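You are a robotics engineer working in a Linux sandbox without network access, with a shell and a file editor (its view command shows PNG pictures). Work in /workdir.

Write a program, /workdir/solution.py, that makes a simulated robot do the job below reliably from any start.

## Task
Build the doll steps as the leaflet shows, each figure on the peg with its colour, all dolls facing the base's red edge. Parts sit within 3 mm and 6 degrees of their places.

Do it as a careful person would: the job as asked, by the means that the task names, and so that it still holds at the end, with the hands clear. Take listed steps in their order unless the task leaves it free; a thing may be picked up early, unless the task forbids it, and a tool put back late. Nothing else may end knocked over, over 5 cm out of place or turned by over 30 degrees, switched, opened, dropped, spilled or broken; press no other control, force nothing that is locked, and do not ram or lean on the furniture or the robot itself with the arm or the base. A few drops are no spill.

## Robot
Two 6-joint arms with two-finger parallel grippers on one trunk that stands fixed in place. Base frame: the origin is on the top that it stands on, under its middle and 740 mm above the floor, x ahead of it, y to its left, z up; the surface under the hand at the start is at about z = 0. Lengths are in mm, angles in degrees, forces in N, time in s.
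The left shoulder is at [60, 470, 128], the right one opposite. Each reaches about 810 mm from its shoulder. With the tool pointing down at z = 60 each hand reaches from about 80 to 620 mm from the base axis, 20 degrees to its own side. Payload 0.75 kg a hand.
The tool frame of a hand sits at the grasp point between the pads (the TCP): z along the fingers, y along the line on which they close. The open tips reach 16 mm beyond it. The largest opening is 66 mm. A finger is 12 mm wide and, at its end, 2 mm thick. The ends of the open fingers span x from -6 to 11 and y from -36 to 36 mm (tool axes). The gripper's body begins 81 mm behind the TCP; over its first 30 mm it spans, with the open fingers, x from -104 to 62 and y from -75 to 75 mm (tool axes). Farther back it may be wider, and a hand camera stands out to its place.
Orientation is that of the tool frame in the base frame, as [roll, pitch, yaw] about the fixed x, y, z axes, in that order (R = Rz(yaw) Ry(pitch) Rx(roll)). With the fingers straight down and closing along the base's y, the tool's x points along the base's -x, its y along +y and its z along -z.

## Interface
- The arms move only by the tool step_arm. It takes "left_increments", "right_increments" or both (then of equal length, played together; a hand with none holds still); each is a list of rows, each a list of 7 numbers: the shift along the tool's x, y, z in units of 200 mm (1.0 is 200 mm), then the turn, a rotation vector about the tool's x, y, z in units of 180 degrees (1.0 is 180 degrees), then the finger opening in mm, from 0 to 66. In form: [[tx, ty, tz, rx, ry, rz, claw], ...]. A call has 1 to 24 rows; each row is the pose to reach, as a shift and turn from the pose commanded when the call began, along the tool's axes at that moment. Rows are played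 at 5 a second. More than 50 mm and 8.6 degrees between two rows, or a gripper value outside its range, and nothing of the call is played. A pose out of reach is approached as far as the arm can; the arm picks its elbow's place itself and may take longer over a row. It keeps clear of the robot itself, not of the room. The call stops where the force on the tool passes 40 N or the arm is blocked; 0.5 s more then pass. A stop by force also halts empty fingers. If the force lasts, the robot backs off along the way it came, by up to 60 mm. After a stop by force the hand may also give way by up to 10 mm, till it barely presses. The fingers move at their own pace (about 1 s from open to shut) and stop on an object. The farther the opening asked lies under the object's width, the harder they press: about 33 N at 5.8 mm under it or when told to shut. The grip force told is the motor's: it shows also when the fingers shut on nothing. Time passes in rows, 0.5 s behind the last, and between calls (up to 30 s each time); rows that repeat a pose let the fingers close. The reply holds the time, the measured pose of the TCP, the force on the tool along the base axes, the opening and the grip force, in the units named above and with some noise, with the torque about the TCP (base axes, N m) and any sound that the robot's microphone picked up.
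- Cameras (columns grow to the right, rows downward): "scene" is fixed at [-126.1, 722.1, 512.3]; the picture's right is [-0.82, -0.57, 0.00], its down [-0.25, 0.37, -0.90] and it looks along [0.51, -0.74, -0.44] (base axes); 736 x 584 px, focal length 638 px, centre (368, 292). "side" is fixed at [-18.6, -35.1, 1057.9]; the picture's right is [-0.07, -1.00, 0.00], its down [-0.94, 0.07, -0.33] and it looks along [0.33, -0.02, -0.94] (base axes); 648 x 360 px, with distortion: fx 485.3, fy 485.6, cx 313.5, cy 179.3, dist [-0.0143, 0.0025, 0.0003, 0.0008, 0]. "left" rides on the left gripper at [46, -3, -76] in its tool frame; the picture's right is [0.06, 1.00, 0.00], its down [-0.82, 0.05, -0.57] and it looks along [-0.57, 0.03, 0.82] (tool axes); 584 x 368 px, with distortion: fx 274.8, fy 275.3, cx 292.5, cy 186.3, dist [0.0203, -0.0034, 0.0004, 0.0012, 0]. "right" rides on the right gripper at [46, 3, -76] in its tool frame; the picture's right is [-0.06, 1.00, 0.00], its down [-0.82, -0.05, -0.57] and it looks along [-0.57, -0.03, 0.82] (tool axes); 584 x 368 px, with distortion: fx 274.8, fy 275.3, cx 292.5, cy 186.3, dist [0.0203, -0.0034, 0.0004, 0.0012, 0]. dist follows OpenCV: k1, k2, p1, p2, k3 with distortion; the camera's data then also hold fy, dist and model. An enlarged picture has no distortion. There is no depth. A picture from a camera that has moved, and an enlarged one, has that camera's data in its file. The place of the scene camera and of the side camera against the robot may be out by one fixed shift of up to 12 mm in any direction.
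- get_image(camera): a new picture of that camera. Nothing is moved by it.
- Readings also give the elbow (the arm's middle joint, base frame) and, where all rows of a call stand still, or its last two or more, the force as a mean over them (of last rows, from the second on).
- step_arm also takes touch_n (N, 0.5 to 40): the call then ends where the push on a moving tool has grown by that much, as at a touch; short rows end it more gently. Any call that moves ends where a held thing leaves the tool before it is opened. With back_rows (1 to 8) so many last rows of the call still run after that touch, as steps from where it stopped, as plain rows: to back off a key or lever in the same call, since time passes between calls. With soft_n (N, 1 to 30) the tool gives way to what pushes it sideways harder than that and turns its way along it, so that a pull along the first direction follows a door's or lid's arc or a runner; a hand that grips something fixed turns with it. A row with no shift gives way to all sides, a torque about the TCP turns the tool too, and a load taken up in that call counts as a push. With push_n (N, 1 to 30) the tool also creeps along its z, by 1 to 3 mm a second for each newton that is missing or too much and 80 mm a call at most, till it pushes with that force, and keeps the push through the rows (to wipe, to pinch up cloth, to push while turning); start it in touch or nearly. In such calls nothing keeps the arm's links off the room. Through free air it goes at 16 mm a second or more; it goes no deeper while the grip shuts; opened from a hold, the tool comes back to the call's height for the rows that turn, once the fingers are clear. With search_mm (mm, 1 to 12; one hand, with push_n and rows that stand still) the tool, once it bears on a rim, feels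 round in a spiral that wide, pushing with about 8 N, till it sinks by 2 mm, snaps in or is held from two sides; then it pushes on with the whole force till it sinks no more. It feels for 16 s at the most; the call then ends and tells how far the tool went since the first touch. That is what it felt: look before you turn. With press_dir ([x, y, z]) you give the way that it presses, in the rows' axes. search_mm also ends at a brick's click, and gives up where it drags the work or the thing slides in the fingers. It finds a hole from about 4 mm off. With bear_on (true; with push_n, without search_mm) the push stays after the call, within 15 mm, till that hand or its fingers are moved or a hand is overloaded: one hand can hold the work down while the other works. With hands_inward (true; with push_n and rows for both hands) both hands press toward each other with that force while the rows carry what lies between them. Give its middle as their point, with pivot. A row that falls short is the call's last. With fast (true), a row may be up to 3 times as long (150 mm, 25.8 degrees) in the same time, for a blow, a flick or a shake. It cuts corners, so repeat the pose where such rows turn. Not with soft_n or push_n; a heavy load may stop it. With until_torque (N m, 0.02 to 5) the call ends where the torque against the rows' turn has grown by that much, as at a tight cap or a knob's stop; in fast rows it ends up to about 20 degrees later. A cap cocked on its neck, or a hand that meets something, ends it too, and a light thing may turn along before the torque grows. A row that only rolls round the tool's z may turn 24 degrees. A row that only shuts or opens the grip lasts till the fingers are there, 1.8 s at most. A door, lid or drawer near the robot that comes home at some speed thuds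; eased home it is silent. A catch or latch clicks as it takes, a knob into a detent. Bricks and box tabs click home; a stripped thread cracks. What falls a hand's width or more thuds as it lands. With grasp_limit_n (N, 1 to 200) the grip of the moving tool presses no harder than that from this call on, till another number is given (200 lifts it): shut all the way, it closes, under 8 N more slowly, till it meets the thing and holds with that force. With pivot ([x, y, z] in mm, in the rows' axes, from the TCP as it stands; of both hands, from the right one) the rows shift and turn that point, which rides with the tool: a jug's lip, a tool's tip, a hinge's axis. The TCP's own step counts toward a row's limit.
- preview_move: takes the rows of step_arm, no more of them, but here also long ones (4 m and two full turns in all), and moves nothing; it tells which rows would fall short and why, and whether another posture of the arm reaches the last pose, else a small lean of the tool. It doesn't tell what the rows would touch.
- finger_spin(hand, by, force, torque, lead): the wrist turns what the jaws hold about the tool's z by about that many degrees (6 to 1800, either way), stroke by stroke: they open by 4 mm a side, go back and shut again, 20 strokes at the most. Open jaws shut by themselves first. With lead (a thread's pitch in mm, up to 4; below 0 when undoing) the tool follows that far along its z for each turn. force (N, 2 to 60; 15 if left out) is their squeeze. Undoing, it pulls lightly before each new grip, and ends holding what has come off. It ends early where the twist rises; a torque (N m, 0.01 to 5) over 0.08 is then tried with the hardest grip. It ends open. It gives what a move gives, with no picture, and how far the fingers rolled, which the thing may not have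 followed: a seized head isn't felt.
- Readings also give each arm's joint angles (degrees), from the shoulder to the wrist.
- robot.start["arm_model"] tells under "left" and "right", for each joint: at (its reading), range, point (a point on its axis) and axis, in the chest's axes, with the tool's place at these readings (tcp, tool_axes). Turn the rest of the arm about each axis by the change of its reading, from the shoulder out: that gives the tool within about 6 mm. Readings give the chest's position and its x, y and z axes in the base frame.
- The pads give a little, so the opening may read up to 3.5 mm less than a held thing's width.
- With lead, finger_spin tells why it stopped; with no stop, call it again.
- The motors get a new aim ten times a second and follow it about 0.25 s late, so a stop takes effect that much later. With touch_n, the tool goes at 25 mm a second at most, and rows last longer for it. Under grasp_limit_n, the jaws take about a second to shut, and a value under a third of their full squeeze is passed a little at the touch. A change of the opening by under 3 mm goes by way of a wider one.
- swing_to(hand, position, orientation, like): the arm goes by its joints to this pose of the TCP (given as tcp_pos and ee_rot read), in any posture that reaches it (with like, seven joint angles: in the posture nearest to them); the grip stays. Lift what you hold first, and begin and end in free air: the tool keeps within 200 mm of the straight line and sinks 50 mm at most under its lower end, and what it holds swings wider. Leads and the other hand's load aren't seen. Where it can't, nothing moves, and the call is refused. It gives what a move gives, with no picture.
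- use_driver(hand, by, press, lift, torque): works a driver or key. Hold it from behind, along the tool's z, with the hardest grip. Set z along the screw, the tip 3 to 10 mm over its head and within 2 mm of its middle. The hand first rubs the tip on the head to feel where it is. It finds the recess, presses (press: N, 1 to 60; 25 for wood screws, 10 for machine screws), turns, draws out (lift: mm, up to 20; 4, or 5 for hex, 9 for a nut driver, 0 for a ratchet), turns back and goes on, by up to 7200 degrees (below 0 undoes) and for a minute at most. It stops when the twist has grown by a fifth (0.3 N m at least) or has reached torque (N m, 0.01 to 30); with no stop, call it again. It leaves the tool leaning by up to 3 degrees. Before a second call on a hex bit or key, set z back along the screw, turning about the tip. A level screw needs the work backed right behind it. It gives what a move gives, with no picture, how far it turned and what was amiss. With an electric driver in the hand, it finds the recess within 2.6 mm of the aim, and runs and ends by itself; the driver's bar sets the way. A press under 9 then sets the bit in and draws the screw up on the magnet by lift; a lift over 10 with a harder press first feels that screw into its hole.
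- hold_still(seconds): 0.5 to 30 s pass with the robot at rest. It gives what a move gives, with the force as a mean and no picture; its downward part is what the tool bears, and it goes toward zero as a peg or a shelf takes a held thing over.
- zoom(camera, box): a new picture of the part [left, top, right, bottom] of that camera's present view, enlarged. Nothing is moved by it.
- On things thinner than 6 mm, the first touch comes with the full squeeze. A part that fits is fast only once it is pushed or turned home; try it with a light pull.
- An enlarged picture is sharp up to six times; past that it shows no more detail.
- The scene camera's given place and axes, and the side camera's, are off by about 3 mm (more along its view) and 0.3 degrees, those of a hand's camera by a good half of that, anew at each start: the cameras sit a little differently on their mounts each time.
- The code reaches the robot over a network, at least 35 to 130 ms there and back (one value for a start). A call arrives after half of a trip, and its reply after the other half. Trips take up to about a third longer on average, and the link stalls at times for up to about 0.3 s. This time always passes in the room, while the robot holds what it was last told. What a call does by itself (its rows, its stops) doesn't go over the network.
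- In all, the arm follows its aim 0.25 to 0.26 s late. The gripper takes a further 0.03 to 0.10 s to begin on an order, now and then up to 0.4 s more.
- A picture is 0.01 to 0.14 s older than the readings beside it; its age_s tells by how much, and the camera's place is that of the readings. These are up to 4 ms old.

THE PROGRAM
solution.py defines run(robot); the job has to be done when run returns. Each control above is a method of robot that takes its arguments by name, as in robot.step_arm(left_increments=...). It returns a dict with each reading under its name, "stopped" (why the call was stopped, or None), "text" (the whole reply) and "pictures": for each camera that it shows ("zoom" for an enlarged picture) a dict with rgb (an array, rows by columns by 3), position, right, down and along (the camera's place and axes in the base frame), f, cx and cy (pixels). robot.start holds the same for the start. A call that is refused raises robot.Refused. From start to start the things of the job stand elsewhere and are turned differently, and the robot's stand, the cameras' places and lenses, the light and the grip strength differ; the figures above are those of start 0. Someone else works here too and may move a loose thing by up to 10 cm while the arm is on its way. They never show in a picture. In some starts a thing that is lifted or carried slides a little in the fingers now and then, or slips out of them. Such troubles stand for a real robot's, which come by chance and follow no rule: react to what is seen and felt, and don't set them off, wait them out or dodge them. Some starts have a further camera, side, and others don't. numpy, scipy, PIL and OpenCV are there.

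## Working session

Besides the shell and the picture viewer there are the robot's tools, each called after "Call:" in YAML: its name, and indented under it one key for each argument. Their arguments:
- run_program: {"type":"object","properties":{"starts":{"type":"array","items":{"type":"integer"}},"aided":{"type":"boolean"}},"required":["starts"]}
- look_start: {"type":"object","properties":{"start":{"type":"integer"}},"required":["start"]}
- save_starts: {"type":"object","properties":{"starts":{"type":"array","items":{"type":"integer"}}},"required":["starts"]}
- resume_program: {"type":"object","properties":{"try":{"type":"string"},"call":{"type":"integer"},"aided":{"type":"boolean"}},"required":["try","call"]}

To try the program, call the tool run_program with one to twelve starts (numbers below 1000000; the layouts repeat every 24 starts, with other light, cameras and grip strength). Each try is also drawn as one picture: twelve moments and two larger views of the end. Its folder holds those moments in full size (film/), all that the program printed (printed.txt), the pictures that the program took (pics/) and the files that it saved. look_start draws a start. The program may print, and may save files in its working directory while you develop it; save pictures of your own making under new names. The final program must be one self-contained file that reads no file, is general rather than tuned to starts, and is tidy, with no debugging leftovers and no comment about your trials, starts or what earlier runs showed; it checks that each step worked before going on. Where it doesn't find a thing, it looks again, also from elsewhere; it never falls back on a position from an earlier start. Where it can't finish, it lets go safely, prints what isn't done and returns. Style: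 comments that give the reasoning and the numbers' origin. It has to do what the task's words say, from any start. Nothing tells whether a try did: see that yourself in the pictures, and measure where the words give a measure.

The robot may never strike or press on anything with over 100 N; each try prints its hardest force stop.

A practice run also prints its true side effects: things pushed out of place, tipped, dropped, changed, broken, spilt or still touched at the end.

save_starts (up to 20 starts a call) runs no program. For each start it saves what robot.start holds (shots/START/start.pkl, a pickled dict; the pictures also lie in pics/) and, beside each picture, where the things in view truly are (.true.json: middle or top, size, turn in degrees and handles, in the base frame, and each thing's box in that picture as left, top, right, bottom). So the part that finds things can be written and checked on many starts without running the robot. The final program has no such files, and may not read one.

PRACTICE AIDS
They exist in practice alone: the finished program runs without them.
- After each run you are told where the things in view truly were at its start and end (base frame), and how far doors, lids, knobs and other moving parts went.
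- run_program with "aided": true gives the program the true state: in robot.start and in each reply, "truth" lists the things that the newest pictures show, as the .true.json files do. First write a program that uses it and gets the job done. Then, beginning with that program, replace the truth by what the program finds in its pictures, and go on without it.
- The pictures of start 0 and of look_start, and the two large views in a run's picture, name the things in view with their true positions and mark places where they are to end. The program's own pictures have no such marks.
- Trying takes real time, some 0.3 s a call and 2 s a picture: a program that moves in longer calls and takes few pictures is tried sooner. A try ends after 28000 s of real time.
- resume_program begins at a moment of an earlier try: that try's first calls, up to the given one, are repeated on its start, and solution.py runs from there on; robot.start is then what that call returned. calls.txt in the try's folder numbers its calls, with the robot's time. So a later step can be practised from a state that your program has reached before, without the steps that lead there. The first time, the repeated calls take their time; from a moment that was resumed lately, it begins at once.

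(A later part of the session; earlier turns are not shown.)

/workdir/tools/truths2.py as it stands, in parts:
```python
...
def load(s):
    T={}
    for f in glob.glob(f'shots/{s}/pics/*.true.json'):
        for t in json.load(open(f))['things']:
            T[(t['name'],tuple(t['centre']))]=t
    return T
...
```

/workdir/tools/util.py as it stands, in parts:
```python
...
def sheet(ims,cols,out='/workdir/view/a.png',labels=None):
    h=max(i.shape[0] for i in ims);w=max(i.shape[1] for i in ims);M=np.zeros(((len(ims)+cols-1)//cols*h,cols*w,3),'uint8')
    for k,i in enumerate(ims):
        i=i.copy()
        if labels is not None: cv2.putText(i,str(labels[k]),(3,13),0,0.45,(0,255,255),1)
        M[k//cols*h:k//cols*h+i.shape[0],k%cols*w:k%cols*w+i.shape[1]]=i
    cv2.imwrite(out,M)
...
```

```bash
cd /workdir; cat src/d_sight.py src/e_parts.py src/f_eyes.py
```

```text
from b_shape import *


class View:
    """One picture. mount is the camera's pose in the frame of the tool that carries it."""

    def __init__(self, picture, mount, hidden=None):
        self.rgb = np.asarray(picture["rgb"], np.float32)
        self.f, self.c = picture["f"], np.array([picture["cx"], picture["cy"]]) - 0.5
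        self.size = np.array(self.rgb.shape[1::-1])
        self.mount = mount
        self.free = np.ones(self.rgb.shape[:2], bool) if hidden is None else ~hidden

    def project(self, X):
        """Points in the camera's frame to pixels."""
        return self.f * X[..., :2] / np.maximum(X[..., 2:], 1e-6) + self.c

    def rays(self, pixels):
        xy = (pixels - self.c) / self.f
        return unit(np.concatenate([xy, np.ones_like(xy[..., :1])], -1))

    def usable(self, pixels):
        at = np.rint(np.clip(pixels, 0, self.size - 1)).astype(int)
        return np.all((pixels > 1) & (pixels < self.size - 2), -1) & self.free[at[..., 1], at[..., 0]]

    def sample(self, pixels):
        return cv2.remap(self.rgb, pixels.astype(np.float32), None, cv2.INTER_LINEAR,
                         borderMode=cv2.BORDER_REPLICATE)


def chroma(rgb):
    """Colour without brightness: red against green, and yellow against blue."""
    r, g, b = rgb[..., 0], rgb[..., 1], rgb[..., 2]
    return np.stack([r - g, (r + g - 2 * b) / 1.732], -1) / (np.maximum(np.maximum(r, g), b) + 20)[..., None]


COLOURS = np.zeros((16, 3)) + 128
COLOURS[[WOOD, PALE, RED, GREEN, YELLOW, ORANGE, PINK, BLUE, PURPLE, SKIN]] = [
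    (170, 115, 80), (200, 155, 90), (190, 38, 42), (40, 125, 65), (225, 180, 40), (205, 88, 24),
    (225, 105, 165), (45, 80, 185), (100, 45, 150), (220, 175, 135)]
TINT = chroma(COLOURS)


def likeness(rgb, paint):
    """From 0 to 1, whether a colour can be that paint. Gloss pales a paint but keeps its hue."""
    seen, tint = chroma(rgb), TINT[paint]
    strength = np.clip(np.sum(seen * tint, -1) / (np.sum(tint * tint, -1) + 1e-9), 0.6, 1.2)
    miss = np.sum((seen - strength[..., None] * tint) ** 2, -1)
    return np.where((paint == NOTHING) | (paint == HOLE), 0.8, 0.1 + 0.9 * np.exp(-miss / (2 * 0.13 ** 2)))


def visible_edges(view, camera, body, scene, spacing):
    """The body's edge points that should show in the view, about spacing pixels apart.

    Gives the points (body frame), their pixels, the edge's normal in the picture, and the
    paints behind and ahead along that normal.
    """
    to_camera = inv(camera) @ body.T
    points, along = body.shape.edges(inv(to_camera)[:3, 3])
    X = apply(to_camera, points)
    pixels = view.project(X)
    run = view.project(X + 0.1 * along @ to_camera[:3, :3].T) - pixels
    # The golden ratio thins the points evenly, however long an edge looks.
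    keep = (np.arange(len(X)) * 0.618034 % 1 < np.linalg.norm(run, axis=1) * 10 / spacing)
    keep &= (X[:, 2] > 15) & view.usable(pixels)
    points, pixels, depth = points[keep], pixels[keep], np.linalg.norm(X[keep], axis=1)
    normal = unit(run[keep][:, ::-1] * [1, -1])
    # Four rays across the edge: it has to be in front, part two different surfaces, and
    # have no other edge within two pixels that would blur into it.
    across = pixels + np.array([-1.4, -0.3, 0.3, 1.4])[:, None, None] * normal
    t, paint, face = cast(scene, camera[:3, 3], view.rays(across.reshape(-1, 2)) @ camera[:3, :3].T)
    t, paint, face = np.minimum(t, 1e4).reshape(4, -1), paint.reshape(4, -1), face.reshape(4, -1, 3)

    def alike(a, b, step):
        smooth = (np.sum(face[a] * face[b], 1) > 0.75) & (abs(t[a] - t[b]) < step * depth / view.f)
        return (paint[a] == paint[b]) & (smooth | (paint[a] == NOTHING))

    good = abs(np.minimum(t[1], t[2]) - depth) < 0.5 + 4 * depth / view.f
    good &= ~alike(1, 2, 8) & alike(0, 1, 20) & alike(2, 3, 20)
    return points[good], pixels[good], normal[good], paint[1, good], paint[2, good]


def edge_peaks(view, pixels, normal, behind, ahead, reach):
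    """For each edge point, the weight of a real edge at each half pixel along its normal."""
    offsets = np.arange(-2 * reach - 4, 2 * reach + 5) / 2
    line = pixels[:, None] + offsets[:, None] * normal[:, None]
    sideways = (normal[:, ::-1] * [1, -1])[:, None]
    # The mean of five parallel lines quiets the grain of the felt and of the camera.
    rgb = sum(view.sample(line + k * sideways) for k in (-2.4, -1.2, 0, 1.2, 2.4)) / 5
    change = np.linalg.norm(rgb[:, 4:] - rgb[:, :-4], axis=2)
    top = (change[:, 1:-1] > change[:, :-2]) & (change[:, 1:-1] >= change[:, 2:])
    i, j = np.nonzero(top & view.usable(line[:, 3:-3]))
    j = j + 1
    low, mid, high = change[i, j - 1], change[i, j], change[i, j + 1]
    where = j + 0.5 * (low - high) / (low - 2 * mid + high)
    first, second = rgb[i, np.maximum(j - 2, 0)], rgb[i, np.minimum(j + 6, len(offsets) - 1)]
    contrast = mid / (np.linalg.norm(first + second, axis=1) / 2 + 40)
    weight = contrast ** 3 / (contrast ** 3 + 0.15 ** 3)
    weight *= likeness(first, behind[i]) * likeness(second, ahead[i])
    # Where a line crosses many edges, finding one of them says little.
    weight /= np.maximum(np.bincount(i, weight, len(pixels)) / (1 + reach / 15), 1)[i]
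    table = np.zeros((2,) + change.shape)
    table[0, i, j], table[1, i, j] = weight, weight * (where / 2 - reach - 1)
    return table


def best_match(table, J, start, sigma, tries, rng):
    """The change of the unknowns (in units of their spread) that lays the edges on the peaks.

    J gives each edge point's shift in pixels per unit. From several random guesses, each
    point is drawn to the peaks near it, with "near" narrowing from round to round.
    """
    count, width = table.shape[1:]
    rows, reach = np.arange(count), (width - 1) / 4
    x = np.vstack([np.zeros(len(start)), rng.normal(size=(tries - 1, len(start))) - start])
    outer = (J[:, :, None] * J[:, None, :]).reshape(count, -1)
    for blur in sigma:
        mass, moment = gaussian_filter1d(table, 2 * blur, axis=2, mode="constant") * (5 * blur)
        # Neighbouring points share their errors (light, blur), so each counts for less.
        trust = 1 / (4 * blur * blur)
        for _ in range(3):
            moved = x @ J.T
            at = np.clip(np.rint(2 * (moved + reach)).astype(int), 0, width - 1)
            near = mass[rows, at] * (abs(moved) < reach + 1)
            weight = trust * near / (near + 0.15)
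            target = moment[rows, at] / (mass[rows, at] + 1e-9)
            H = (weight @ outer).reshape(-1, len(start), len(start)) + np.eye(len(start))
            x = np.linalg.solve(H, ((weight * target) @ J - start)[..., None])[..., 0]
        score = np.log1p(near / 0.15).sum(1) - np.sum((x + start) ** 2, 1)
        order = np.argsort(-score)[:max(6, len(x) // 2)]
        x, H, near = x[order], H[order], near[order]
    return x[0], H[0], near[0]


class Fit:
    """The result of fit(): tool is the tool's true pose; for each body's name, T is its pose,
    seen the number of its edge points that should show and support the share of them found
    (found: of all bodies together)."""

    def move(self, change):
        self.tool, self.T = change @ self.tool, {name: change @ T for name, T in self.T.items()}


def fit(views, tool, tool_root, free, fixed=(), others=(), held=(), wide=True):
    """Moves the tool and the free bodies, given as (body, spread), until their edges match.

    Fixed bodies help to place the tool; others only hide things. Free bodies that are also
    in held ride with the tool. Spreads are standard deviations in each thing's own frame;
    tool_root is the square root of the tool's covariance.
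    """
    rng = np.random.default_rng(0)
    scale = block_diag(tool_root, *[np.diag(s) for _, s in free])
    scale = scale[:, scale.any(0)]
    state = np.zeros(scale.shape[1])

    def arrange():
        change = (scale @ state).reshape(-1, 6)
        now = tool @ small(change[0])
        return now, [b.at((now @ inv(tool) @ b.T if b in held else b.T) @ small(c))
                     for (b, _), c in zip(free, change[1:])]

    for stage in range(0 if wide else 1, 4):
        now, moving = arrange()
        tracked = moving + list(fixed)
        scene = tracked + list(others)
        found, rows, owner = [], [], []
        for view in views:
            camera = now @ view.mount
            for k, body in enumerate(tracked):
                if not in_sight(view, camera, body):
                    continue
                points, pixels, normal, *paints = visible_edges(view, camera, body, scene, 6 if stage else 9)
                if not len(points):
                    continue
                X = apply(inv(camera) @ body.T, points)
                pull = np.c_[normal, -np.sum(normal * X[:, :2], 1) / X[:, 2]] * view.f / X[:, 2:]
                J = np.zeros((len(X), len(scale)))
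                if k >= len(free) or free[k][0] not in held:
                    g = pull @ view.mount[:3, :3].T
                    J[:, :6] = -np.c_[g, np.cross(apply(view.mount, X), g)]
                if k < len(free):
                    g = pull @ (inv(camera) @ body.T)[:3, :3]
                    J[:, 6 * k + 6:6 * k + 12] = np.c_[g, np.cross(points, g)]
                found.append((view, pixels, normal, *paints))
                rows.append(J @ scale)
                owner += [k] * len(X)
        near, H = np.zeros(0), np.eye(len(state))
        if not found:
            owner = []
            break
        J = np.vstack(rows)
        doubt = np.percentile(np.linalg.norm(J, axis=1), 80)
        reach = int(np.clip(2.5 * doubt, 5, 70)) if stage == 0 else (int(np.clip(doubt, 5, 9)), 4, 3)[stage - 1]
        table = np.concatenate([edge_peaks(*f, reach) for f in found], 1)
        blurs = [b for b in (12, 7, 4, 2.4, 1.4, 0.8) if b <= max(reach / 3, 0.8)]
        step, H, near = best_match(table, J, state, blurs, (64, 1, 1, 1)[stage], rng)
        state += step
    result = Fit()
    result.tool, moving = arrange()
    result.T = {b.name: b.T for b in moving}
    owner = np.array(owner, int)
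    result.seen = {b.name: int(np.sum(owner == k)) for k, b in enumerate(tracked)}
    result.support = {b.name: np.sum(near[owner == k] > 0.15) / max(result.seen[b.name], 1)
                      for k, b in enumerate(tracked)}
    result.score = np.log1p(near / 0.15).sum() - state @ state
    result.found = np.sum(near > 0.15) / (len(near) + 10)
    result.covariance = scale @ np.linalg.inv(H) @ scale.T
    return result


def in_sight(view, camera, body):
    X = apply(inv(camera) @ body.T, body.shape.centre)
    margin = body.shape.radius * 1.6
    return np.all((X[:2] > -view.c / view.f * X[2] - margin)
                  & (X[:2] < (view.size - view.c) / view.f * X[2] + margin))
from d_sight import *

# --------------------------------------------------------------------------------------
# The kit, as measured in enlarged pictures. Each part's frame has its origin in the middle
# of its underside, x to the right as one faces the steps, y to the back and z up.
# --------------------------------------------------------------------------------------
TRAY_TOP, BASE_TOP, GROOVE_FLOOR, SIDE_X = 18.0, 20.0, 10.0, 112.0
STEP_TOPS, STEP_YS, TREAD_TOP, PEG_Y, ARCH_Y = (35.0, 71.0, 107.0), (-54.0, 0.0, 54.0), 8.0, -6.0, 16.5
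TREADS = {"green tread": (GREEN, {YELLOW: -84, BLUE: -28, PINK: 28, WHITE: 84}),
          "yellow tread": (YELLOW, {PURPLE: -66, GREEN: 0, ORANGE: 66}),
          "red tread": (RED, {RED: -66, GREY: 0, BLACK: 66})}


def tray_shape():
    s = Shape().box(WOOD, (-429, 429), (-142, 178.5), (0, TRAY_TOP - 0.5))
    s.box(FELT, (-423.7, 423.7), (-136.7, 173.2), (TRAY_TOP - 1, TRAY_TOP))
    for k in (-1, 1):
        for x in (185, 240):
            s.box(WOOD, (x + 5 * k, x + 13 * k), (42, 142), (TRAY_TOP, TRAY_TOP + 9))
        s.box(WOOD, (-295 + 100 * k, -295 + 124 * k), (133.3, 157.3), (TRAY_TOP, TRAY_TOP + 11))
    return s.done()


def base_shape():
    s = Shape().box(RED, (-128, 128), (-93, -82.7), (0, BASE_TOP))
    s.box(WOOD, (-128, 128), (-82.7, -81.6), (0, BASE_TOP)).box(WOOD, (-128, 128), (81.6, 93), (0, BASE_TOP))
    s.box(WOOD, (-107, 107), (-81.6, 81.6), (0, BASE_TOP))
    for k in (-1, 1):
        s.box(WOOD, (107 * k, 117 * k), (-81.6, 81.6), (0, GROOVE_FLOOR))
        s.box(WOOD, (117 * k, 128 * k), (-81.6, 81.6), (0, BASE_TOP))
    return s.done()


def side_shape():
    s = Shape()
    for y, top in zip(STEP_YS, STEP_TOPS):
        s.box(PALE, (-4.5, 4.5), (y - 27, y + 27), (0, top))
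        s.lathe(0, y + PEG_Y, [(top, 3, PALE), (top + 9, 3, PALE), (top + 12, 1.7, PALE)])
    return s.done()


def tread_shape(paint, discs):
    top = TREAD_TOP
    s = Shape().box(paint, (-124, 124), (-26, 26), (0, top))
    for colour, x in discs.items():
        s.disc(WHITE, x, PEG_Y, top, top + 0.02, 19.5).disc(colour, x, PEG_Y, top + 0.02, top + 0.04, 18)
        s.lathe(x, PEG_Y, [(top, 4, PALE), (top + 5.5, 4, PALE), (top + 8, 2.8, PALE)])
    for x in (-SIDE_X, SIDE_X):
        for y in (PEG_Y, ARCH_Y) if paint == RED else (PEG_Y,):
            s.disc(HOLE, x, y, top, top + 0.02, 3.5)
    return s.done()
from e_parts import *
from c_arm import *

WHOLE = (0, 0, 584, 368)


def camera_pose(picture):
    u, _, v = np.linalg.svd(np.array([picture["right"], picture["down"], picture["along"]]).T)
    return pose(u @ v, picture["position"])


class Eyes:
    """The two hand cameras, and what their pictures have told about the arms' errors.

    The readings are up to 6 degrees off, but mostly by fixed amounts per joint. A Kalman
    filter learns these, with the tray's place, from every picture that shows the tray.
    """

    def __init__(self, robot, arms):
        self.robot, self.arms = robot, arms
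        self.mount = {a: inv(a.reading) @ camera_pose(robot.start["pictures"][a.name]) for a in arms}
        self.gain = {a: np.ones(3) for a in arms}
        self.tray = None
        self.state = np.zeros(51)
        self.doubt = np.diag(np.r_[ARM_SPREAD, ARM_SPREAD, 15, 15, 3 * DEG] ** 2)

    def snap(self, arm, box=WHOLE):
        """A picture; zoom is used even for the whole view because it undoes the lens."""
        picture = self.robot.zoom(camera=arm.name, box=[float(v) for v in box])["pictures"]["zoom"]
        return self.view(arm, picture, arm.q, arm.width)

    def view(self, arm, picture, q, width):
        view = View(picture, small(arm.errors[6:12]) @ self.mount[arm])
        view.arm, view.q = arm, q
        view.rgb *= self.gain[arm].astype(np.float32)
        # The fingers' outlines, 2.5 mm too large, are left out of every search.
        hidden = np.zeros(view.free.shape, np.uint8)
        for k in (-1, 1):
            corners = [(x, k * (width / 2 + y), z) for x, y, z in (
                (11, -2.5, 18.5), (-5, -2.5, 18.5), (-15, -2.5, -55), (33, -2.5, -50), (11, 4, 18.5),
                (20, 25, -50), (-14, 25, -55))]
            outline = view.project(apply(inv(view.mount), corners))
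            cv2.fillConvexPoly(hidden, cv2.convexHull(np.rint(outline).astype(np.int32)), 1)
        view.free = hidden == 0
        return view

    def predict(self, view, state):
        """For that state, the tool's pose that puts the camera right against the tray."""
        errors = state[:24] if view.arm is self.arms[0] else state[24:48]
        camera = view.arm.true(view.q, errors) @ small(errors[6:12]) @ self.mount[view.arm]
        moved = flat(*(state[48:50] - self.state[48:50]), 0, state[50] - self.state[50])
        return self.tray.T @ inv(moved) @ inv(self.tray.T) @ camera @ inv(view.mount)

    def locate(self, views, free=(), fixed=(), others=(), held=(), wide=True, learn=True):
        """fit() with the tool's pose and its doubt taken from the filter."""
        tool = self.predict(views[0], self.state)
        J = np.zeros((6, 51))
        first = 24 * self.arms.index(views[0].arm)
        for i in [*range(first, first + 24), 48, 49, 50]:
            J[:, i] = six(inv(tool) @ self.predict(views[0], self.state + 1e-5 * np.eye(51)[i])) / 1e-5
        # What the model leaves unexplained is about 1 mm and a quarter degree.
        doubt = J @ self.doubt @ J.T
        doubt += np.diag(spread(1.0, 0.25) ** 2 + 0.01 * np.diag(doubt))
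        result = fit(views, tool, np.linalg.cholesky(doubt), free, [self.tray, *fixed], others, held, wide)
        if learn and result.found > 0.5:
            gain = self.doubt @ J.T @ np.linalg.inv(doubt)
            step = gain @ six(inv(tool) @ result.tool)
            self.doubt = self.doubt + gain @ (result.covariance[:6, :6] - doubt) @ gain.T
            self.state = self.state + step
            self.arms[0].errors, self.arms[1].errors = self.state[:24], self.state[24:48]
            before, self.tray.T = self.tray.T, self.tray.T @ flat(step[48], step[49], 0, step[50])
            result.move(self.tray.T @ inv(before))
        return result
```

```bash
cd /workdir; cat tools/xp.py tools/util.py tools/truths2.py; cat solution.py
```

```text
"helpers for experiments"
import os,time
from util import *
from f_eyes import *
def down(p,yaw=0,tilt=0,tdir=None):
    tdir=yaw if tdir is None else tdir
    return pose(rot_z(tdir*DEG)@rot_y(-tilt*DEG)@rot_z((yaw-tdir)*DEG)@rot_y(np.pi),p)
SAG=np.array([0,.65,.5,0,0,0])*DEG
def jmove(a,q,grip=None,mm=40,deg=7.5,**o):
    q0=a.aim;ts=np.linspace(0,1,41);Ts=[a.links(q0+(q-q0)*t)[2] for t in ts]
    c=np.r_[0,np.cumsum([max(np.array(gap(A,B))/[mm,deg]) for A,B in zip(Ts,Ts[1:])])];n=int(c[-1])+1
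    s=a.play([q0+(q-q0)*np.interp(c[-1]*(k+1)/n,c,ts) for k in range(n)],grip,**o)
    if s: print('stopped',s)
    return s
def go(a,T,grip=None,**o):
    q=a.solve(T);assert q is not None,(T,a.joints(T)/DEG)
    return jmove(a,q-SAG,grip,**o)
def line(a,T,grip=None,mm=20,deg=6,fix=0,**o):
    A=a.true(a.aim+SAG);n=int(max(np.array(gap(A,T))/[mm,deg]))+1
    s=a.play([a.solve(between(A,T,(k+1)/n))-SAG for k in range(n)],grip,**o)
    if s: print('stopped',s)
    for _ in range(fix): a.play([a.aim+.8*(a.solve(T)-a.q)])
    return s
def shot(a,box=(0,0,584,368),cam=None):
    r=a.robot.zoom(camera=cam or a.name,box=list(box));p=r['pictures']['zoom']
    return dict(hand=a.name,p=p,r={k:v for k,v in r.items() if k not in('pictures','text')},aim=a.aim.copy(),q=a.q.copy(),errors=a.errors.copy())
def startno(): return int(os.getcwd().split('start')[-1].split('_')[0])
def truth_of(n):
    import json,glob
    T={}
    for f in glob.glob(f'/workdir/shots/{n%24}/pics/*.true.json'):
        for t in json.load(open(f))['things']: T[t['name'],tuple(t['centre'])]=t
    return list(T.values())
def kit_bodies(n):
    B={};k=0
    for t in truth_of(n):
        x,y,z=t['centre'];T=flat(x,y,t['foot_top_z'][0],t['yaw']*DEG);nm=t['name']
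        if nm=='grooved base': B['base']=Body('base',base_shape(),T)
        elif nm=='stepped side': k+=1;B['side%d'%k]=Body('side%d'%k,side_shape(),T)
        elif nm in TREADS: B[nm]=Body(nm,tread_shape(*TREADS[nm]),T)
    a=B['green tread'].T[:2,3];b=(B['side1'].T[:2,3]+B['side2'].T[:2,3])/2
    yaw=np.arctan2(*(b-a)[::-1])-np.arctan2(92-66,212.5+295);K=flat(*a,0,yaw)@shift(295,-66,0)
    return Body('tray',tray_shape(),K),B
def setup(robot,n):
    L,R=Arm(robot,'left'),Arm(robot,'right');L.sync();R.sync();E=Eyes(robot,[L,R]);E.tray,B=kit_bodies(n)
    return L,R,E,B
def calib(E,B,a,views):
    for p,yaw,tilt,tdir in views:
        go(a,down(p,yaw,tilt,tdir));v=E.snap(a);t0=a.tool
        f=E.locate([v],[(b,spread([1.5,1.5,0],[0,0,.7])) for b in B.values()])
        for k in f.T:
            if f.seen[k]>30 and f.support[k]>.5: B[k].T=f.T[k]
        print(a.name,'cal %.2f'%f.found,np.round(gap(t0,f.tool),1))
CR=[([300,-60,220],50,0,50),([300,-130,200],0,10,0),([380,-150,200],90,10,60),([300,-80,180],100,25,30),([330,-60,170],20,25,90)]
CL=[([260,260,220],0,0,0),([300,200,180],-50,15,-50),([330,330,170],-90,10,-30),([300,150,170],-20,25,-90),([300,250,170],40,15,0)]
def dollpos(n,name):
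    t=[t for t in truth_of(n) if name in t['name'] and ('doll' in t['name'] or 'pot' in t['name'])][0]
    return np.array([*t['centre'][:2],t['foot_top_z'][0]]),t['yaw']
def boxat(E,a,P,mm):
    X=apply(inv(a.tool@small(a.errors[6:12])@E.mount[a]),P);u=274.8*X[:2]/X[2]+[292.5,186.3];h=274.8*mm/X[2]/2
    return [max(u[0]-h*1.57,0),max(u[1]-h,0),min(u[0]+h*1.57,584),min(u[1]+h,368)]
def live(robot,a,name):
    r=robot.zoom(camera=a.name,box=[0,0,584,368]);T=r['truth'];T=T['things'] if isinstance(T,dict) else T
    t=[t for t in T if name in t['name']]
    return t[0] if t else None
import sys,pickle;sys.path[:0]=['/workdir/src','/workdir/tools']
from d_sight import *
np.set_printoptions(precision=2,suppress=True,linewidth=220)
def rd(r,h): return pose(Rotation.from_euler('xyz',r[h+'_ee_rot'],degrees=True).as_matrix(),r[h+'_tcp_pos'])
def campose(p):
    R=np.array([p['right'],p['down'],p['along']]).T;u,_,v=np.linalg.svd(R);return pose(u@v,p['position'])
def undist(p):
    if 'dist' not in p: return p
    K=np.array([[p['f'],0,p['cx']-.5],[0,p['fy'],p['cy']-.5],[0,0,1]]);K2=K.copy();K2[1,1]=p['f']
    q=dict(p);q['rgb']=cv2.undistort(p['rgb'],K,np.array(p['dist']),None,K2);return q
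def overlay(view,tool,bodies,sc=2,spacing=3,others=()):
    I=cv2.resize(np.clip(view.rgb,0,255).astype('uint8')[...,::-1],None,fx=sc,fy=sc,interpolation=cv2.INTER_CUBIC)
    cam=tool@view.mount
    for b in bodies:
        if not in_sight(view,cam,b): continue
        px=visible_edges(view,cam,b,list(bodies)+list(others),spacing)[1]
        for u in px: cv2.circle(I,tuple(np.rint(((u+.5)*sc-.5)*4).astype(int)),2*sc//2,(255,255,0),-1,cv2.LINE_AA,2)
    return I
def sheet(ims,cols,out='/workdir/view/a.png',labels=None):
    h=max(i.shape[0] for i in ims);w=max(i.shape[1] for i in ims);M=np.zeros(((len(ims)+cols-1)//cols*h,cols*w,3),'uint8')
    for k,i in enumerate(ims):
        i=i.copy()
        if labels is not None: cv2.putText(i,str(labels[k]),(3,13),0,0.45,(0,255,255),1)
        M[k//cols*h:k//cols*h+i.shape[0],k%cols*w:k%cols*w+i.shape[1]]=i
    cv2.imwrite(out,M)
def fmask(v,w,grow=1.5):
    m=np.zeros(v.rgb.shape[:2],'uint8')
    for s in(-1,1):
        P=np.array([[x,s*y,z] for x,y,z in [(9+grow,w/2-grow,16+grow),(-3,w/2-grow,16+grow),(-14,w/2-grow,-55),(31+grow,w/2-grow,-50),(9+grow,w/2+3,16+grow),(20,w/2+25,-50),(-14,w/2+25,-55)]])
        u=v.project(apply(inv(v.mount),P));cv2.fillConvexPoly(m,cv2.convexHull(np.rint(u).astype('int32')),1)
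    v.free=m==0;return v
import json,glob,sys,pickle
def load(s):
    T={}
    for f in glob.glob(f'shots/{s}/pics/*.true.json'):
        for t in json.load(open(f))['things']:
            T[(t['name'],tuple(t['centre']))]=t
    return T
if __name__=='__main__':
  for s in (sys.argv[1:] or range(24)):
    T=load(s)
    st=pickle.load(open(f'shots/{s}/start.pkl','rb'))
    print('---',s,'side' in st['pictures'],st['pictures']['scene']['position'].round(), st['left_tcp_pos'],st['right_tcp_pos'])
    o=[]
    for k in sorted(T):
        t=T[k]; n=t['name'].replace(' doll','').replace(' tread','T').replace('grooved ','').replace('stepped ','').replace('toy water ','')
        if n in('redT','yellowT'): continue
        o.append('%s(%d,%d,%d|%d%s)'%(n,*t['centre'],t['yaw'],' L%d'%t['tilt'] if t['tilt'] else ''))
    print('  ',' '.join(o))
import sys
sys.path.insert(0,'/workdir/tools')
from xp import *
VL=[(250,310,300,15,-15),(370,130,270,-45,0),(260,50,300,30,-15),(310,460,300,-120,-15),(290,520,300,-105,-15)]
VR=[(310,-120,270,60,0),(170,-190,270,0,-15),(230,-270,300,0,-15),(400,-420,300,60,-15),(360,-460,300,105,-15),(350,-540,300,120,-15),(320,-540,270,15,-15)]
def run(robot):
    n=startno();L,R,E,B=setup(robot,n);log=[]
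    def save(): pickle.dump(log,open('log.pkl','wb'))
    def pic(a,box=WHOLE,tag=''):
        s=shot(a,box);s.update(tag=tag,tool=a.tool,mount=small(a.errors[6:12])@E.mount[a],width=a.width,other=(R if a is L else L).tool);log.append(s);save()
    pickle.dump({k:v for k,v in robot.start.items()},open('start.pkl','wb'))
    go(R,down([250,-450,300],0))
    for a,V in((L,VL),(R,VR)):
        for v in V: go(a,down(v[:3],v[3],v[4]));pic(a,tag='survey')
    if n not in(26,31): return
    go(R,down([250,-450,300],0));calib(E,B,L,CL[:4]);go(L,down([250,400,280],0));calib(E,B,R,CR)
    if n==26:
        p,yaw=dollpos(n,'pot');g=30;h=20;tilt=0
        go(R,down(p+[0,0,170],g))
        for k in range(2):
            G=down(p+[0,0,h],g,tilt)
            go(R,G@shift(0,0,-80),55);pic(R,tag='pre')
            line(R,G,mm=12,fix=2);t=live(robot,R,'pot')
            if t and np.hypot(*(t['centre'][:2]-p[:2]))>5: print('moved',t['centre']);p[:2]=t['centre'][:2];line(R,G@shift(0,0,-80));continue
            break
        pic(R,tag='at');R.play([R.aim],0);R.play([R.aim]);print('w',R.width);pic(R,tag='grip')
        line(R,shift(0,0,180)@G);print('w',R.width);pic(R,boxat(E,R,R.tool[:3,3],70),'heldz')
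        go(R,down([300,-200,250],30));go(R,down([300,-60,230],90,75))
        go(L,down([300,70,215],-90,50))
        P=R.tool[:3,3];pic(L,boxat(E,L,P,90),'bottom')
        for yaw in(90,45,-90):
            go(R,down([300,-60,220],yaw,0));pic(L,boxat(E,L,P,90),'side')
    else:
        go(R,down([250,-350,300],0))
        A=E.tray.T@shift(-295,145.3,29)
        G=down(apply(A,[0,0,98]),-90)
        go(L,shift(0,0,100)@G,30);pic(L,tag='pre');line(L,G,mm=12,fix=2);pic(L,tag='at');L.play([L.aim],0);L.play([L.aim]);print('w',L.width);pic(L,tag='grip')
        line(L,shift(0,0,20)@G,mm=6);line(L,shift(-50,0,150)@G);pic(L,tag='held')
        go(L,down([340,130,260],0));go(R,down([300,-150,210],90,50))
        for yaw in(0,20):
            go(L,down([340,130,260],yaw));pic(R,tag='arch');pic(R,boxat(E,R,apply(L.tool,[0,0,50]),170),'arch')
            for k in(-1,1): pic(R,boxat(E,R,apply(L.tool,[112*k,0,95]),60),'foot')
        go(L,down([340,130,260],-90));pic(R,boxat(E,R,apply(L.tool,[-112,0,90]),70),'foot');pic(L,tag='held')
        go(R,down([250,-350,300],0));go(L,down([360,330,200],0));pic(L,tag='sockets')
```

View /workdir/start0/pics/000_scene.png

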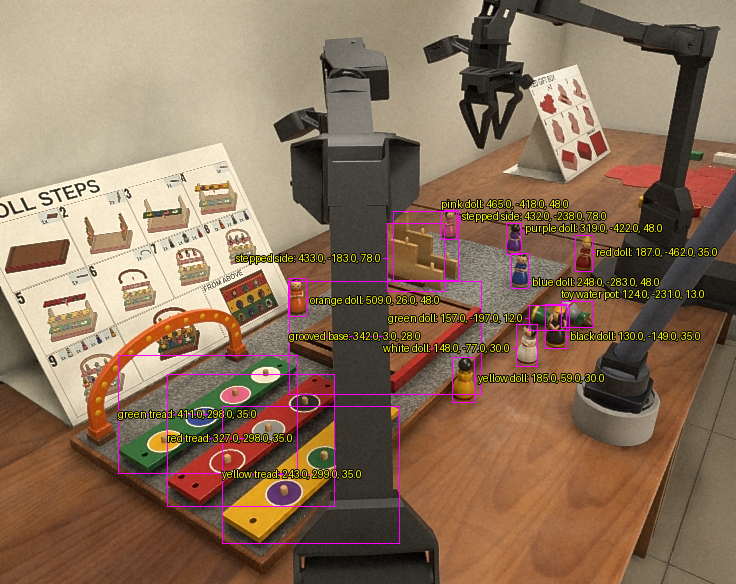

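```bash
cd /workdir; python3 tools/truths2.py; cat > tools/sv.py <<'E'
from util import *
n=sys.argv[1]
log=pickle.load(open(f'/workdir/runs/011_start{n}/log.pkl','rb'))
sheet([np.ascontiguousarray(s['p']['rgb'][...,::-1]) for s in log[:12]],3,labels=range(12))
E
cd tools; python3 sv.py 32
```

```text
--- 0 True [-126.  722.  512.] [342.3, 81.8, 232.1] [293.0, -198.5, 299.5]
   black(130,-149,35|120) blue(248,-283,48|-171) green(157,-197,12|64 L98) greenT(411,298,35|-90) base(342,3,28|-90) orange(509,26,48|-141) pink(465,-418,48|-117) purple(319,-422,48|-26) red(187,-462,35|-176) side(432,-238,78|-90) side(433,-183,78|-90) pot(124,-231,13|-96 L104) white(148,-77,30|142) yellow(185,59,30|30)
--- 1 True [-928. 1022.  874.] [342.9, 81.5, 232.0] [307.2, -172.7, 294.1]
   black(305,-212,53|-144) blue(339,-310,48|48) green(251,-526,30|-127) greenT(392,282,35|-88) base(335,-14,28|-88) orange(146,-168,12|97 L98) pink(344,-383,48|-107) purple(147,-289,30|-14) red(486,-133,53|145) side(432,-197,78|-88) side(433,-252,78|-88) pot(214,-467,30|15) white(210,-72,48|-55) yellow(458,79,48|-3)
--- 2 True [  237. -1083.   638.] [306.2, 175.8, 260.6] [284.6, -48.1, 259.9]
   black(507,-229,53|158) blue(503,34,48|147) green(402,-311,48|-141) greenT(413,358,35|-91) base(342,64,28|-91) orange(206,-244,48|-8) pink(146,-49,12|75 L98) purple(269,-132,48|72) red(162,-140,35|98) side(430,-177,78|-91) side(431,-122,78|-91) pot(152,-283,30|-89) white(467,-55,48|138) yellow(204,62,48|-64)
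--- 3 True [-221. 1124.  621.] [320.2, 148.1, 233.0] [332.6, -117.8, 231.8]
   black(553,-95,35|154) blue(431,-487,12|175 L98) green(154,-136,30|-54) greenT(400,303,35|-90) base(335,8,28|-90) orange(474,-28,48|52) pink(299,-246,48|9) purple(206,-49,48|8) red(494,-321,53|147) side(428,-232,78|-90) side(428,-177,78|-90) pot(161,-254,30|-39) white(433,-374,48|53) yellow(231,-236,48|-177)
--- 4 True [ 446. 1269.  453.] [325.0, 137.2, 232.9] [315.2, -160.3, 287.3]
   black(210,-411,35|-12) blue(492,-94,48|75) green(382,-323,48|146) greenT(395,343,35|-90) base(329,48,28|-90) orange(127,111,12|-89 L98) pink(539,-253,30|34) purple(169,-99,30|-85) red(477,32,53|-104) side(421,-192,78|-90) side(421,-137,78|-90) pot(145,-257,30|-15) white(133,35,12|-107 L98) yellow(147,-8,30|-164)
--- 5 True [ 384. -960.  367.] [345.4, 68.9, 232.8] [284.5, -209.9, 305.5]
   black(403,-417,53|-83) blue(227,-471,30|-23) green(156,-178,30|-171) greenT(395,293,35|-90) base(205,-23,28|175) orange(129,-291,30|96) pink(324,-474,30|125) purple(538,-90,30|92) red(493,-346,53|126) side(421,-242,78|-90) side(421,-187,78|-90) pot(423,-305,48|-90) white(507,-292,48|-63) yellow(139,-359,30|106)
--- 6 True [-48. 883. 453.] [332.6, 115.2, 233.1] [332.0, -118.7, 233.2]
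   black(547,-172,35|159) blue(425,-354,48|75) green(219,-333,48|93) greenT(395,293,35|-90) base(280,-5,28|88) orange(265,-385,48|-171) pink(246,-257,48|-146) purple(131,-99,30|17) red(544,-117,35|-123) side(421,-242,78|-90) side(421,-187,78|-90) pot(158,-219,30|-172) white(268,-448,30|151) yellow(130,2,30|180)
--- 7 True [143. 859. 372.] [330.8, 121.5, 232.0] [309.6, -169.0, 233.4]
   black(533,-290,35|-161) blue(356,-459,30|40) green(127,-139,30|171) greenT(395,293,35|-90) base(329,-2,28|-90) orange(160,-198,30|-44) pink(131,-316,30|-32) purple(467,-57,48|-171) red(263,-504,11|153 L98) side(421,-242,78|-90) side(421,-187,78|-90) pot(203,-451,30|-125) white(203,68,48|-68) yellow(389,-382,48|134)
--- 8 True [ 64. 867. 381.] [318.0, 152.8, 232.9] [344.1, -78.3, 231.8]
   black(150,-150,35|64) blue(280,-460,12|-162 L98) green(140,-26,12|-68 L98) greenT(395,322,35|-90) base(330,27,28|-90) orange(204,73,48|-83) pink(343,-323,48|124) purple(569,-11,12|78 L98) red(199,-340,53|-173) side(423,-213,78|-90) side(423,-158,78|-90) pot(426,-313,48|-79) white(159,-211,30|5) yellow(532,-88,30|70)
--- 9 True [-411.  997.  692.] [277.1, 78.2, 275.8] [315.2, -158.3, 233.8]
   black(218,43,53|76) blue(338,-412,48|-117) green(244,-415,48|-78) greenT(395,293,35|-90) base(415,-1,28|-103) orange(237,114,48|-155) pink(198,-476,30|36) purple(153,-305,30|-14) red(468,-341,53|-178) side(421,-242,78|-90) side(421,-187,78|-90) pot(202,-243,48|52) white(259,-479,30|-133) yellow(142,-125,12|129 L98)
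--- 10 True [ 102. -914.  381.] [323.4, 140.5, 233.9] [324.1, -140.3, 273.2]
   black(334,-288,53|-74) blue(279,-90,48|-77) green(405,-89,48|-96) greenT(385,334,35|-89) base(341,49,28|6) orange(562,-31,12|-107 L98) pink(236,-462,30|-159) purple(342,-106,48|149) red(551,-260,35|-75) side(419,-145,78|-89) side(420,-200,78|-89) pot(380,-387,48|-117) white(140,49,30|-105) yellow(439,-322,48|-140)
--- 11 True [ 172. -922.  344.] [307.4, 173.6, 263.3] [331.1, -121.0, 232.9]
   black(154,-281,35|-30) blue(430,-346,48|-67) green(489,-256,48|24) greenT(395,343,35|-90) base(329,48,28|-90) orange(207,32,48|-2) pink(295,-276,48|133) purple(147,29,30|78) red(241,-149,53|118) side(421,-192,78|-90) side(421,-137,78|-90) pot(308,-414,30|-60) white(171,-206,30|-95) yellow(551,-81,30|125)
--- 12 True [-188.  685.  522.] [338.8, 96.8, 232.9] [313.2, -162.1, 260.7]
   black(435,-56,53|162) blue(475,-138,48|132) green(353,-445,48|-12) greenT(383,278,35|-89) base(270,-20,28|90) orange(455,-386,48|105) pink(203,-444,48|121) purple(571,-346,12|88 L98) red(547,-107,35|-75) side(416,-256,78|-89) side(416,-201,78|-89) pot(527,-302,30|-88) white(304,-337,48|179) yellow(404,-111,48|149)
--- 13 True [-109. 1109.  437.] [288.7, 6.2, 235.6] [310.1, -280.6, 320.5]
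   black(148,-350,35|32) blue(329,-552,12|163 L98) green(219,-387,48|130) greenT(395,243,35|-90) base(347,-62,28|89) orange(366,-389,48|-158) pink(478,-413,48|-160) purple(278,-518,30|86) red(191,-138,53|24) side(421,-292,78|-90) side(421,-237,78|-90) pot(156,-78,30|-147) white(163,-281,30|13) yellow(546,-273,30|-64)
--- 14 True [382. 880. 405.] [331.5, 120.1, 232.4] [325.2, -136.5, 232.7]
   black(249,-269,53|125) blue(330,-453,30|-103) green(431,-418,48|-86) greenT(395,293,35|-90) base(329,-2,28|-90) orange(135,-317,30|-146) pink(530,-286,30|74) purple(153,-10,30|-69) red(553,-68,35|-140) side(421,-242,78|-90) side(421,-187,78|-90) pot(164,-88,30|29) white(145,-142,30|-10) yellow(233,-438,25|-172 L66)
--- 15 True [-440.  908.  652.] [284.8, 45.1, 274.9] [329.1, -256.6, 261.0]
   black(495,-385,53|51) blue(531,-110,30|83) green(462,-305,48|-60) greenT(395,293,35|-90) base(329,-2,28|-90) orange(471,-43,48|119) pink(272,-308,48|21) purple(371,-381,48|-36) red(196,-81,53|-121) side(421,-242,78|-90) side(421,-187,78|-90) pot(150,-140,30|-122) white(476,-115,48|-18) yellow(406,-485,12|-163 L98)
--- 16 True [576. 829. 368.] [344.0, 76.8, 231.7] [302.6, -182.2, 287.8]
   black(306,-430,53|-8) blue(366,-301,48|-136) green(131,-330,30|-38) greenT(416,274,35|-92) base(342,-19,28|-92) orange(166,64,30|174) pink(560,-331,12|-58 L98) purple(228,-177,48|105) red(226,-257,53|-160) side(428,-261,78|-92) side(429,-206,78|-92) pot(168,-355,13|147 L104) white(482,-77,48|156) yellow(162,-168,30|-4)
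--- 17 True [-284.  668.  473.] [323.3, 140.8, 256.2] [312.5, -166.1, 287.7]
   black(354,-299,53|-140) blue(360,-443,12|-171 L98) green(161,-190,30|116) greenT(399,336,35|-90) base(335,40,28|-90) orange(321,-413,30|136) pink(480,-322,48|-106) purple(472,-253,48|38) red(156,-439,51|106) side(428,-144,78|-90) side(429,-199,78|-90) pot(201,-15,48|136) white(162,47,30|137) yellow(513,54,48|10)
--- 18 True [186. 825. 516.] [339.6, 95.2, 233.0] [317.5, -153.4, 270.7]
   black(323,-312,53|4) blue(298,-180,48|1) green(151,-167,30|165) greenT(414,273,35|-90) base(320,-12,28|180) orange(283,-520,30|-130) pink(230,-266,48|13) purple(249,-206,48|20) red(314,-255,53|140) side(438,-262,78|-90) side(438,-207,78|-90) pot(363,-158,48|21) white(254,-326,48|-125) yellow(216,-468,12|-100 L98)
--- 19 True [ 391. -885.  374.] [337.3, 101.3, 232.8] [327.1, -130.9, 233.4]
   black(161,-150,35|-131) blue(473,-325,48|-40) green(301,-187,48|73) greenT(395,293,35|-90) base(257,20,28|-16) orange(383,-388,48|-127) pink(538,-255,30|23) purple(145,-325,30|85) red(156,-252,35|59) side(421,-242,78|-90) side(421,-187,78|-90) pot(410,-142,48|-178) white(217,-200,48|-148) yellow(298,-383,48|32)
--- 20 True [-280. 1138.  596.] [285.4, 40.1, 273.2] [338.0, -288.9, 234.6]
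   black(155,-364,35|-84) blue(374,-307,48|26) green(289,-360,48|98) greenT(398,286,35|-89) base(270,-6,28|168) orange(451,-130,48|59) pink(385,-434,48|126) purple(143,-286,30|-128) red(137,-424,50|-28) side(430,-249,78|-89) side(430,-194,78|-89) pot(222,-374,48|41) white(510,-100,48|-99) yellow(149,-240,12|-80 L99)
--- 21 True [-804. 1047.  861.] [347.2, 59.9, 232.7] [358.9, -212.2, 234.2]
   black(432,-278,53|40) blue(505,-20,48|9) green(200,-439,30|-102) greenT(403,302,35|-91) base(257,-27,28|-177) orange(127,-295,12|56 L98) pink(368,-416,48|-54) purple(425,-401,48|-175) red(561,-152,35|-153) side(417,-233,78|-91) side(418,-178,78|-91) pot(337,-326,48|1) white(168,-336,21|135 L75) yellow(300,-210,48|89)
--- 22 True [-573.  873.  696.] [328.7, 128.2, 256.4] [334.7, -111.2, 232.2]
   black(155,-179,35|107) blue(483,-291,48|-123) green(143,-370,30|138) greenT(402,308,35|-91) base(334,13,28|-91) orange(495,-372,48|19) pink(341,-438,30|-116) purple(174,-41,30|169) red(265,-368,53|-159) side(424,-228,78|-91) side(424,-173,78|-91) pot(119,-244,13|-82 L104) white(311,-292,48|-156) yellow(465,-130,48|48)
--- 23 True [ 372. -887.  546.] [269.0, 105.0, 287.9] [269.5, -103.1, 282.4]
   black(389,-282,53|53) blue(222,-308,48|62) green(225,-466,30|17) greenT(392,299,35|-89) base(255,33,28|-164) orange(283,-147,48|78) pink(131,-134,30|-151) purple(530,-90,30|114) red(462,-36,53|8) side(426,-180,78|-89) side(427,-235,78|-89) pot(443,-371,48|-159) white(575,-271,12|-103 L98) yellow(180,-360,30|104)
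```

View /workdir/view/a.png

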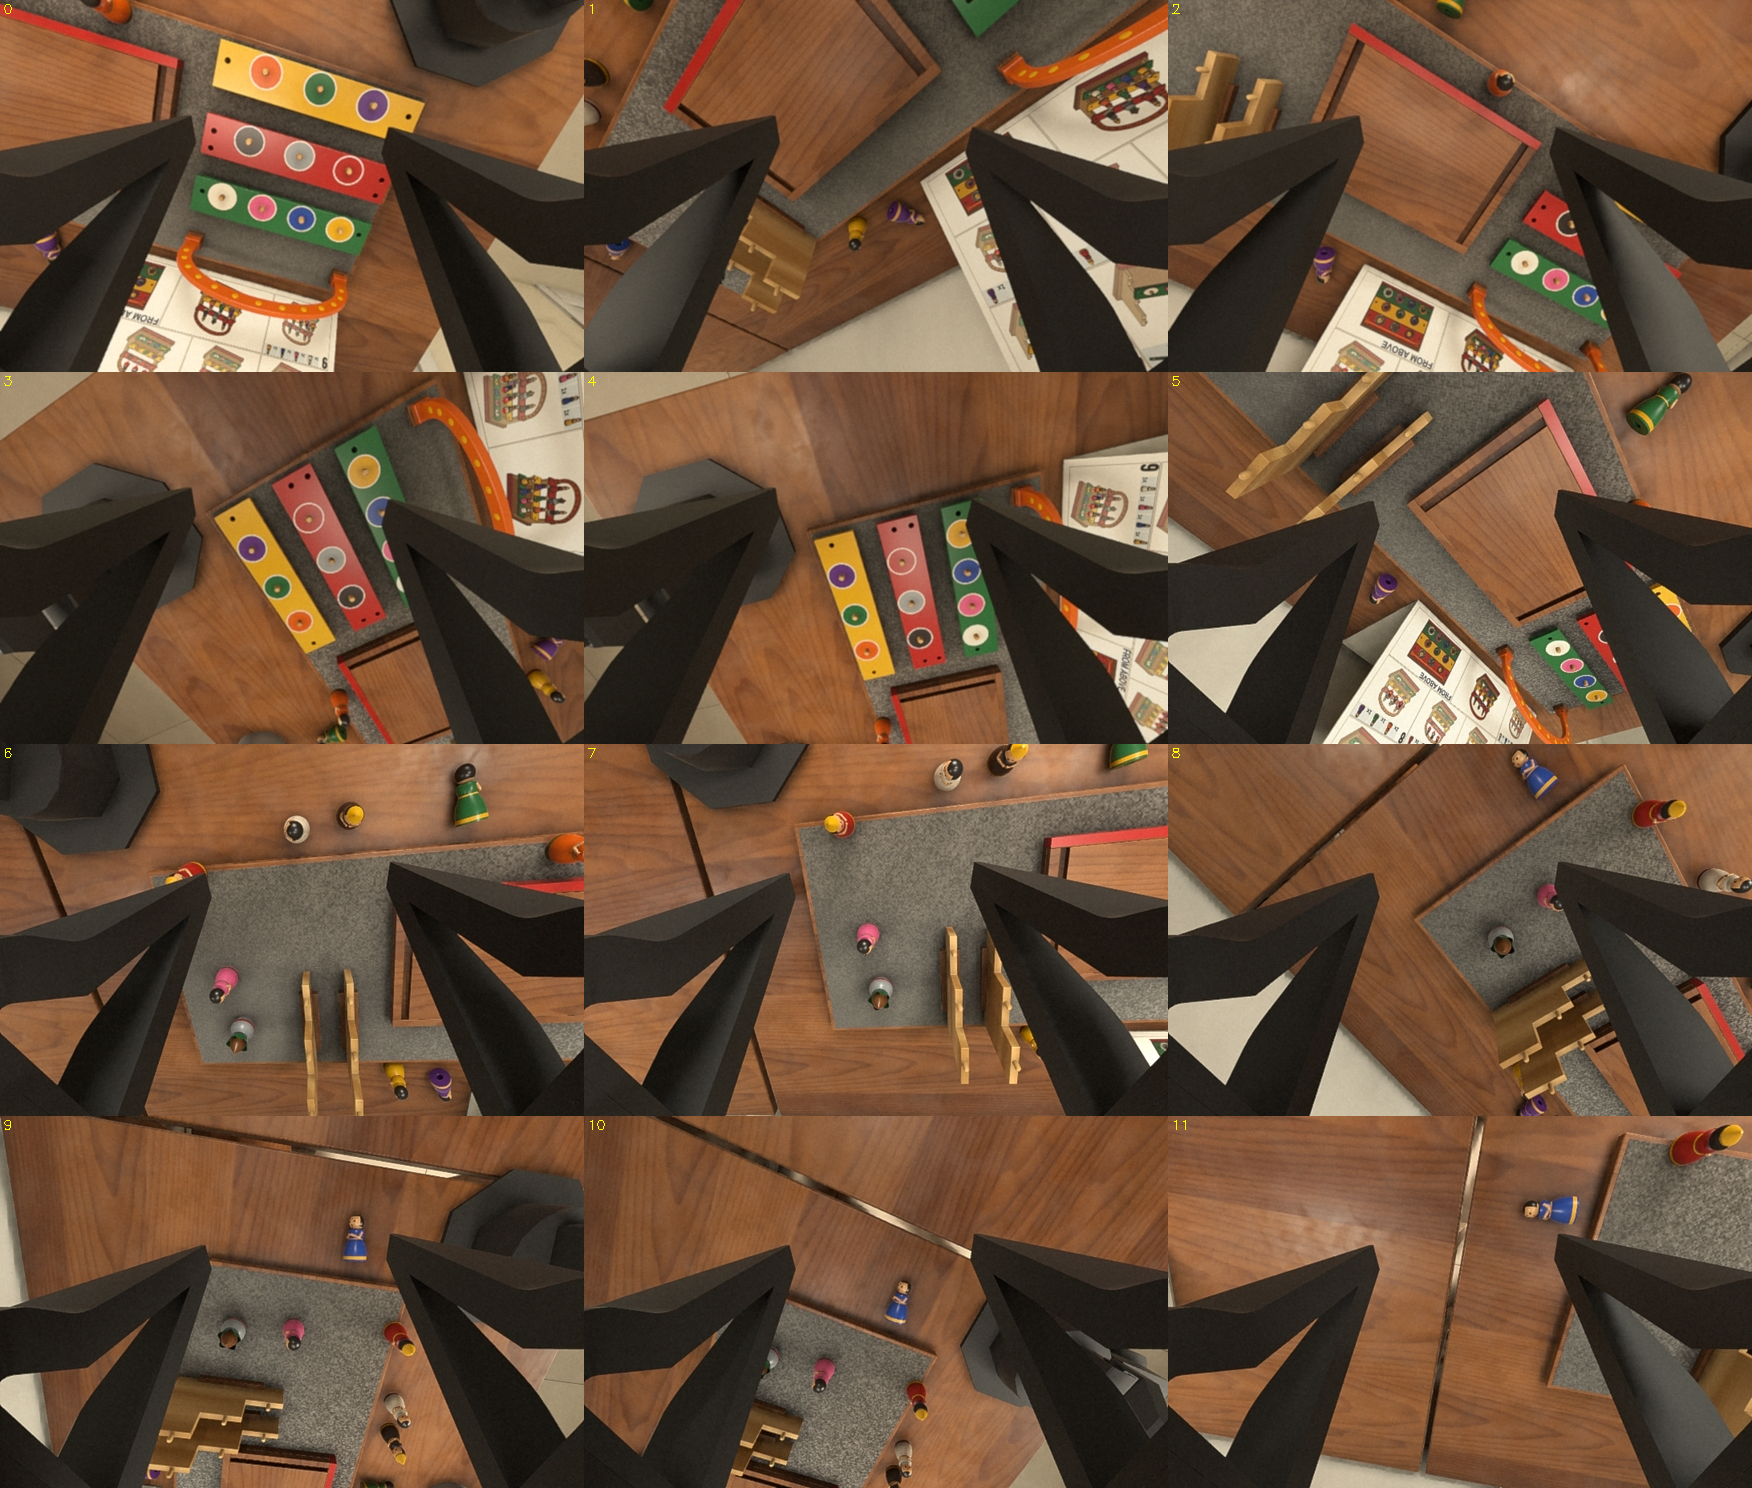

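```bash
cd /workdir/tools; cat > sv2.py <<'E'
from util import *
ims=[];lab=[]
for n in (11,16,22,2):
    log=pickle.load(open(f'/workdir/runs/010_start{n}/log.pkl','rb'))
    print(n,[(i,s.get('tag'),s['hand'][0],int(s['p']['f'])) for i,s in enumerate(log)])
    for i,s in enumerate(log):
        if s['p']['f']>500: ims.append(cv2.resize(np.ascontiguousarray(s['p']['rgb'][...,::-1]),None,fx=.55,fy=.55,interpolation=cv2.INTER_AREA));lab.append(f'{n}/{i}')
sheet(ims[:30],6,labels=lab)
E
python3 sv2.py
```

```text
11 [(0, 'pre', 'r', 279), (1, 'at', 'r', 279), (2, 'grip', 'r', 279), (3, 'held', 'r', 279), (4, 'heldz', 'r', 484), (5, 'bottom', 'l', 912), (6, 'side', 'l', 912), (7, 'side', 'l', 912), (8, 'side', 'l', 912), (9, 'side', 'l', 912), (10, 'side', 'l', 912), (11, 'side', 'l', 912), (12, 'heldz', 'r', 484)]
16 [(0, 'pre', 'r', 279), (1, 'at', 'r', 279), (2, 'grip', 'r', 279), (3, 'held', 'r', 279), (4, 'heldz', 'r', 483), (5, 'bottom', 'l', 916), (6, 'side', 'l', 916), (7, 'side', 'l', 916), (8, 'side', 'l', 916), (9, 'side', 'l', 916), (10, 'side', 'l', 916), (11, 'side', 'l', 916), (12, 'heldz', 'r', 483)]
22 [(0, 'pre', 'r', 279), (1, 'at', 'r', 279), (2, 'grip', 'r', 279), (3, 'held', 'r', 279), (4, 'heldz', 'r', 482), (5, 'bottom', 'l', 914), (6, 'side', 'l', 914), (7, 'side', 'l', 914), (8, 'side', 'l', 914), (9, 'side', 'l', 914), (10, 'side', 'l', 914), (11, 'side', 'l', 914), (12, 'heldz', 'r', 482)]
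2 [(0, 'pre', 'r', 279), (1, 'at', 'r', 279), (2, 'grip', 'r', 279), (3, 'held', 'r', 279), (4, 'heldz', 'r', 482), (5, 'bottom', 'l', 907), (6, 'side', 'l', 907), (7, 'side', 'l', 907), (8, 'side', 'l', 907), (9, 'side', 'l', 907), (10, 'side', 'l', 907), (11, 'side', 'l', 907), (12, 'side', 'l', 907), (13, 'heldz', 'r', 482)]
```

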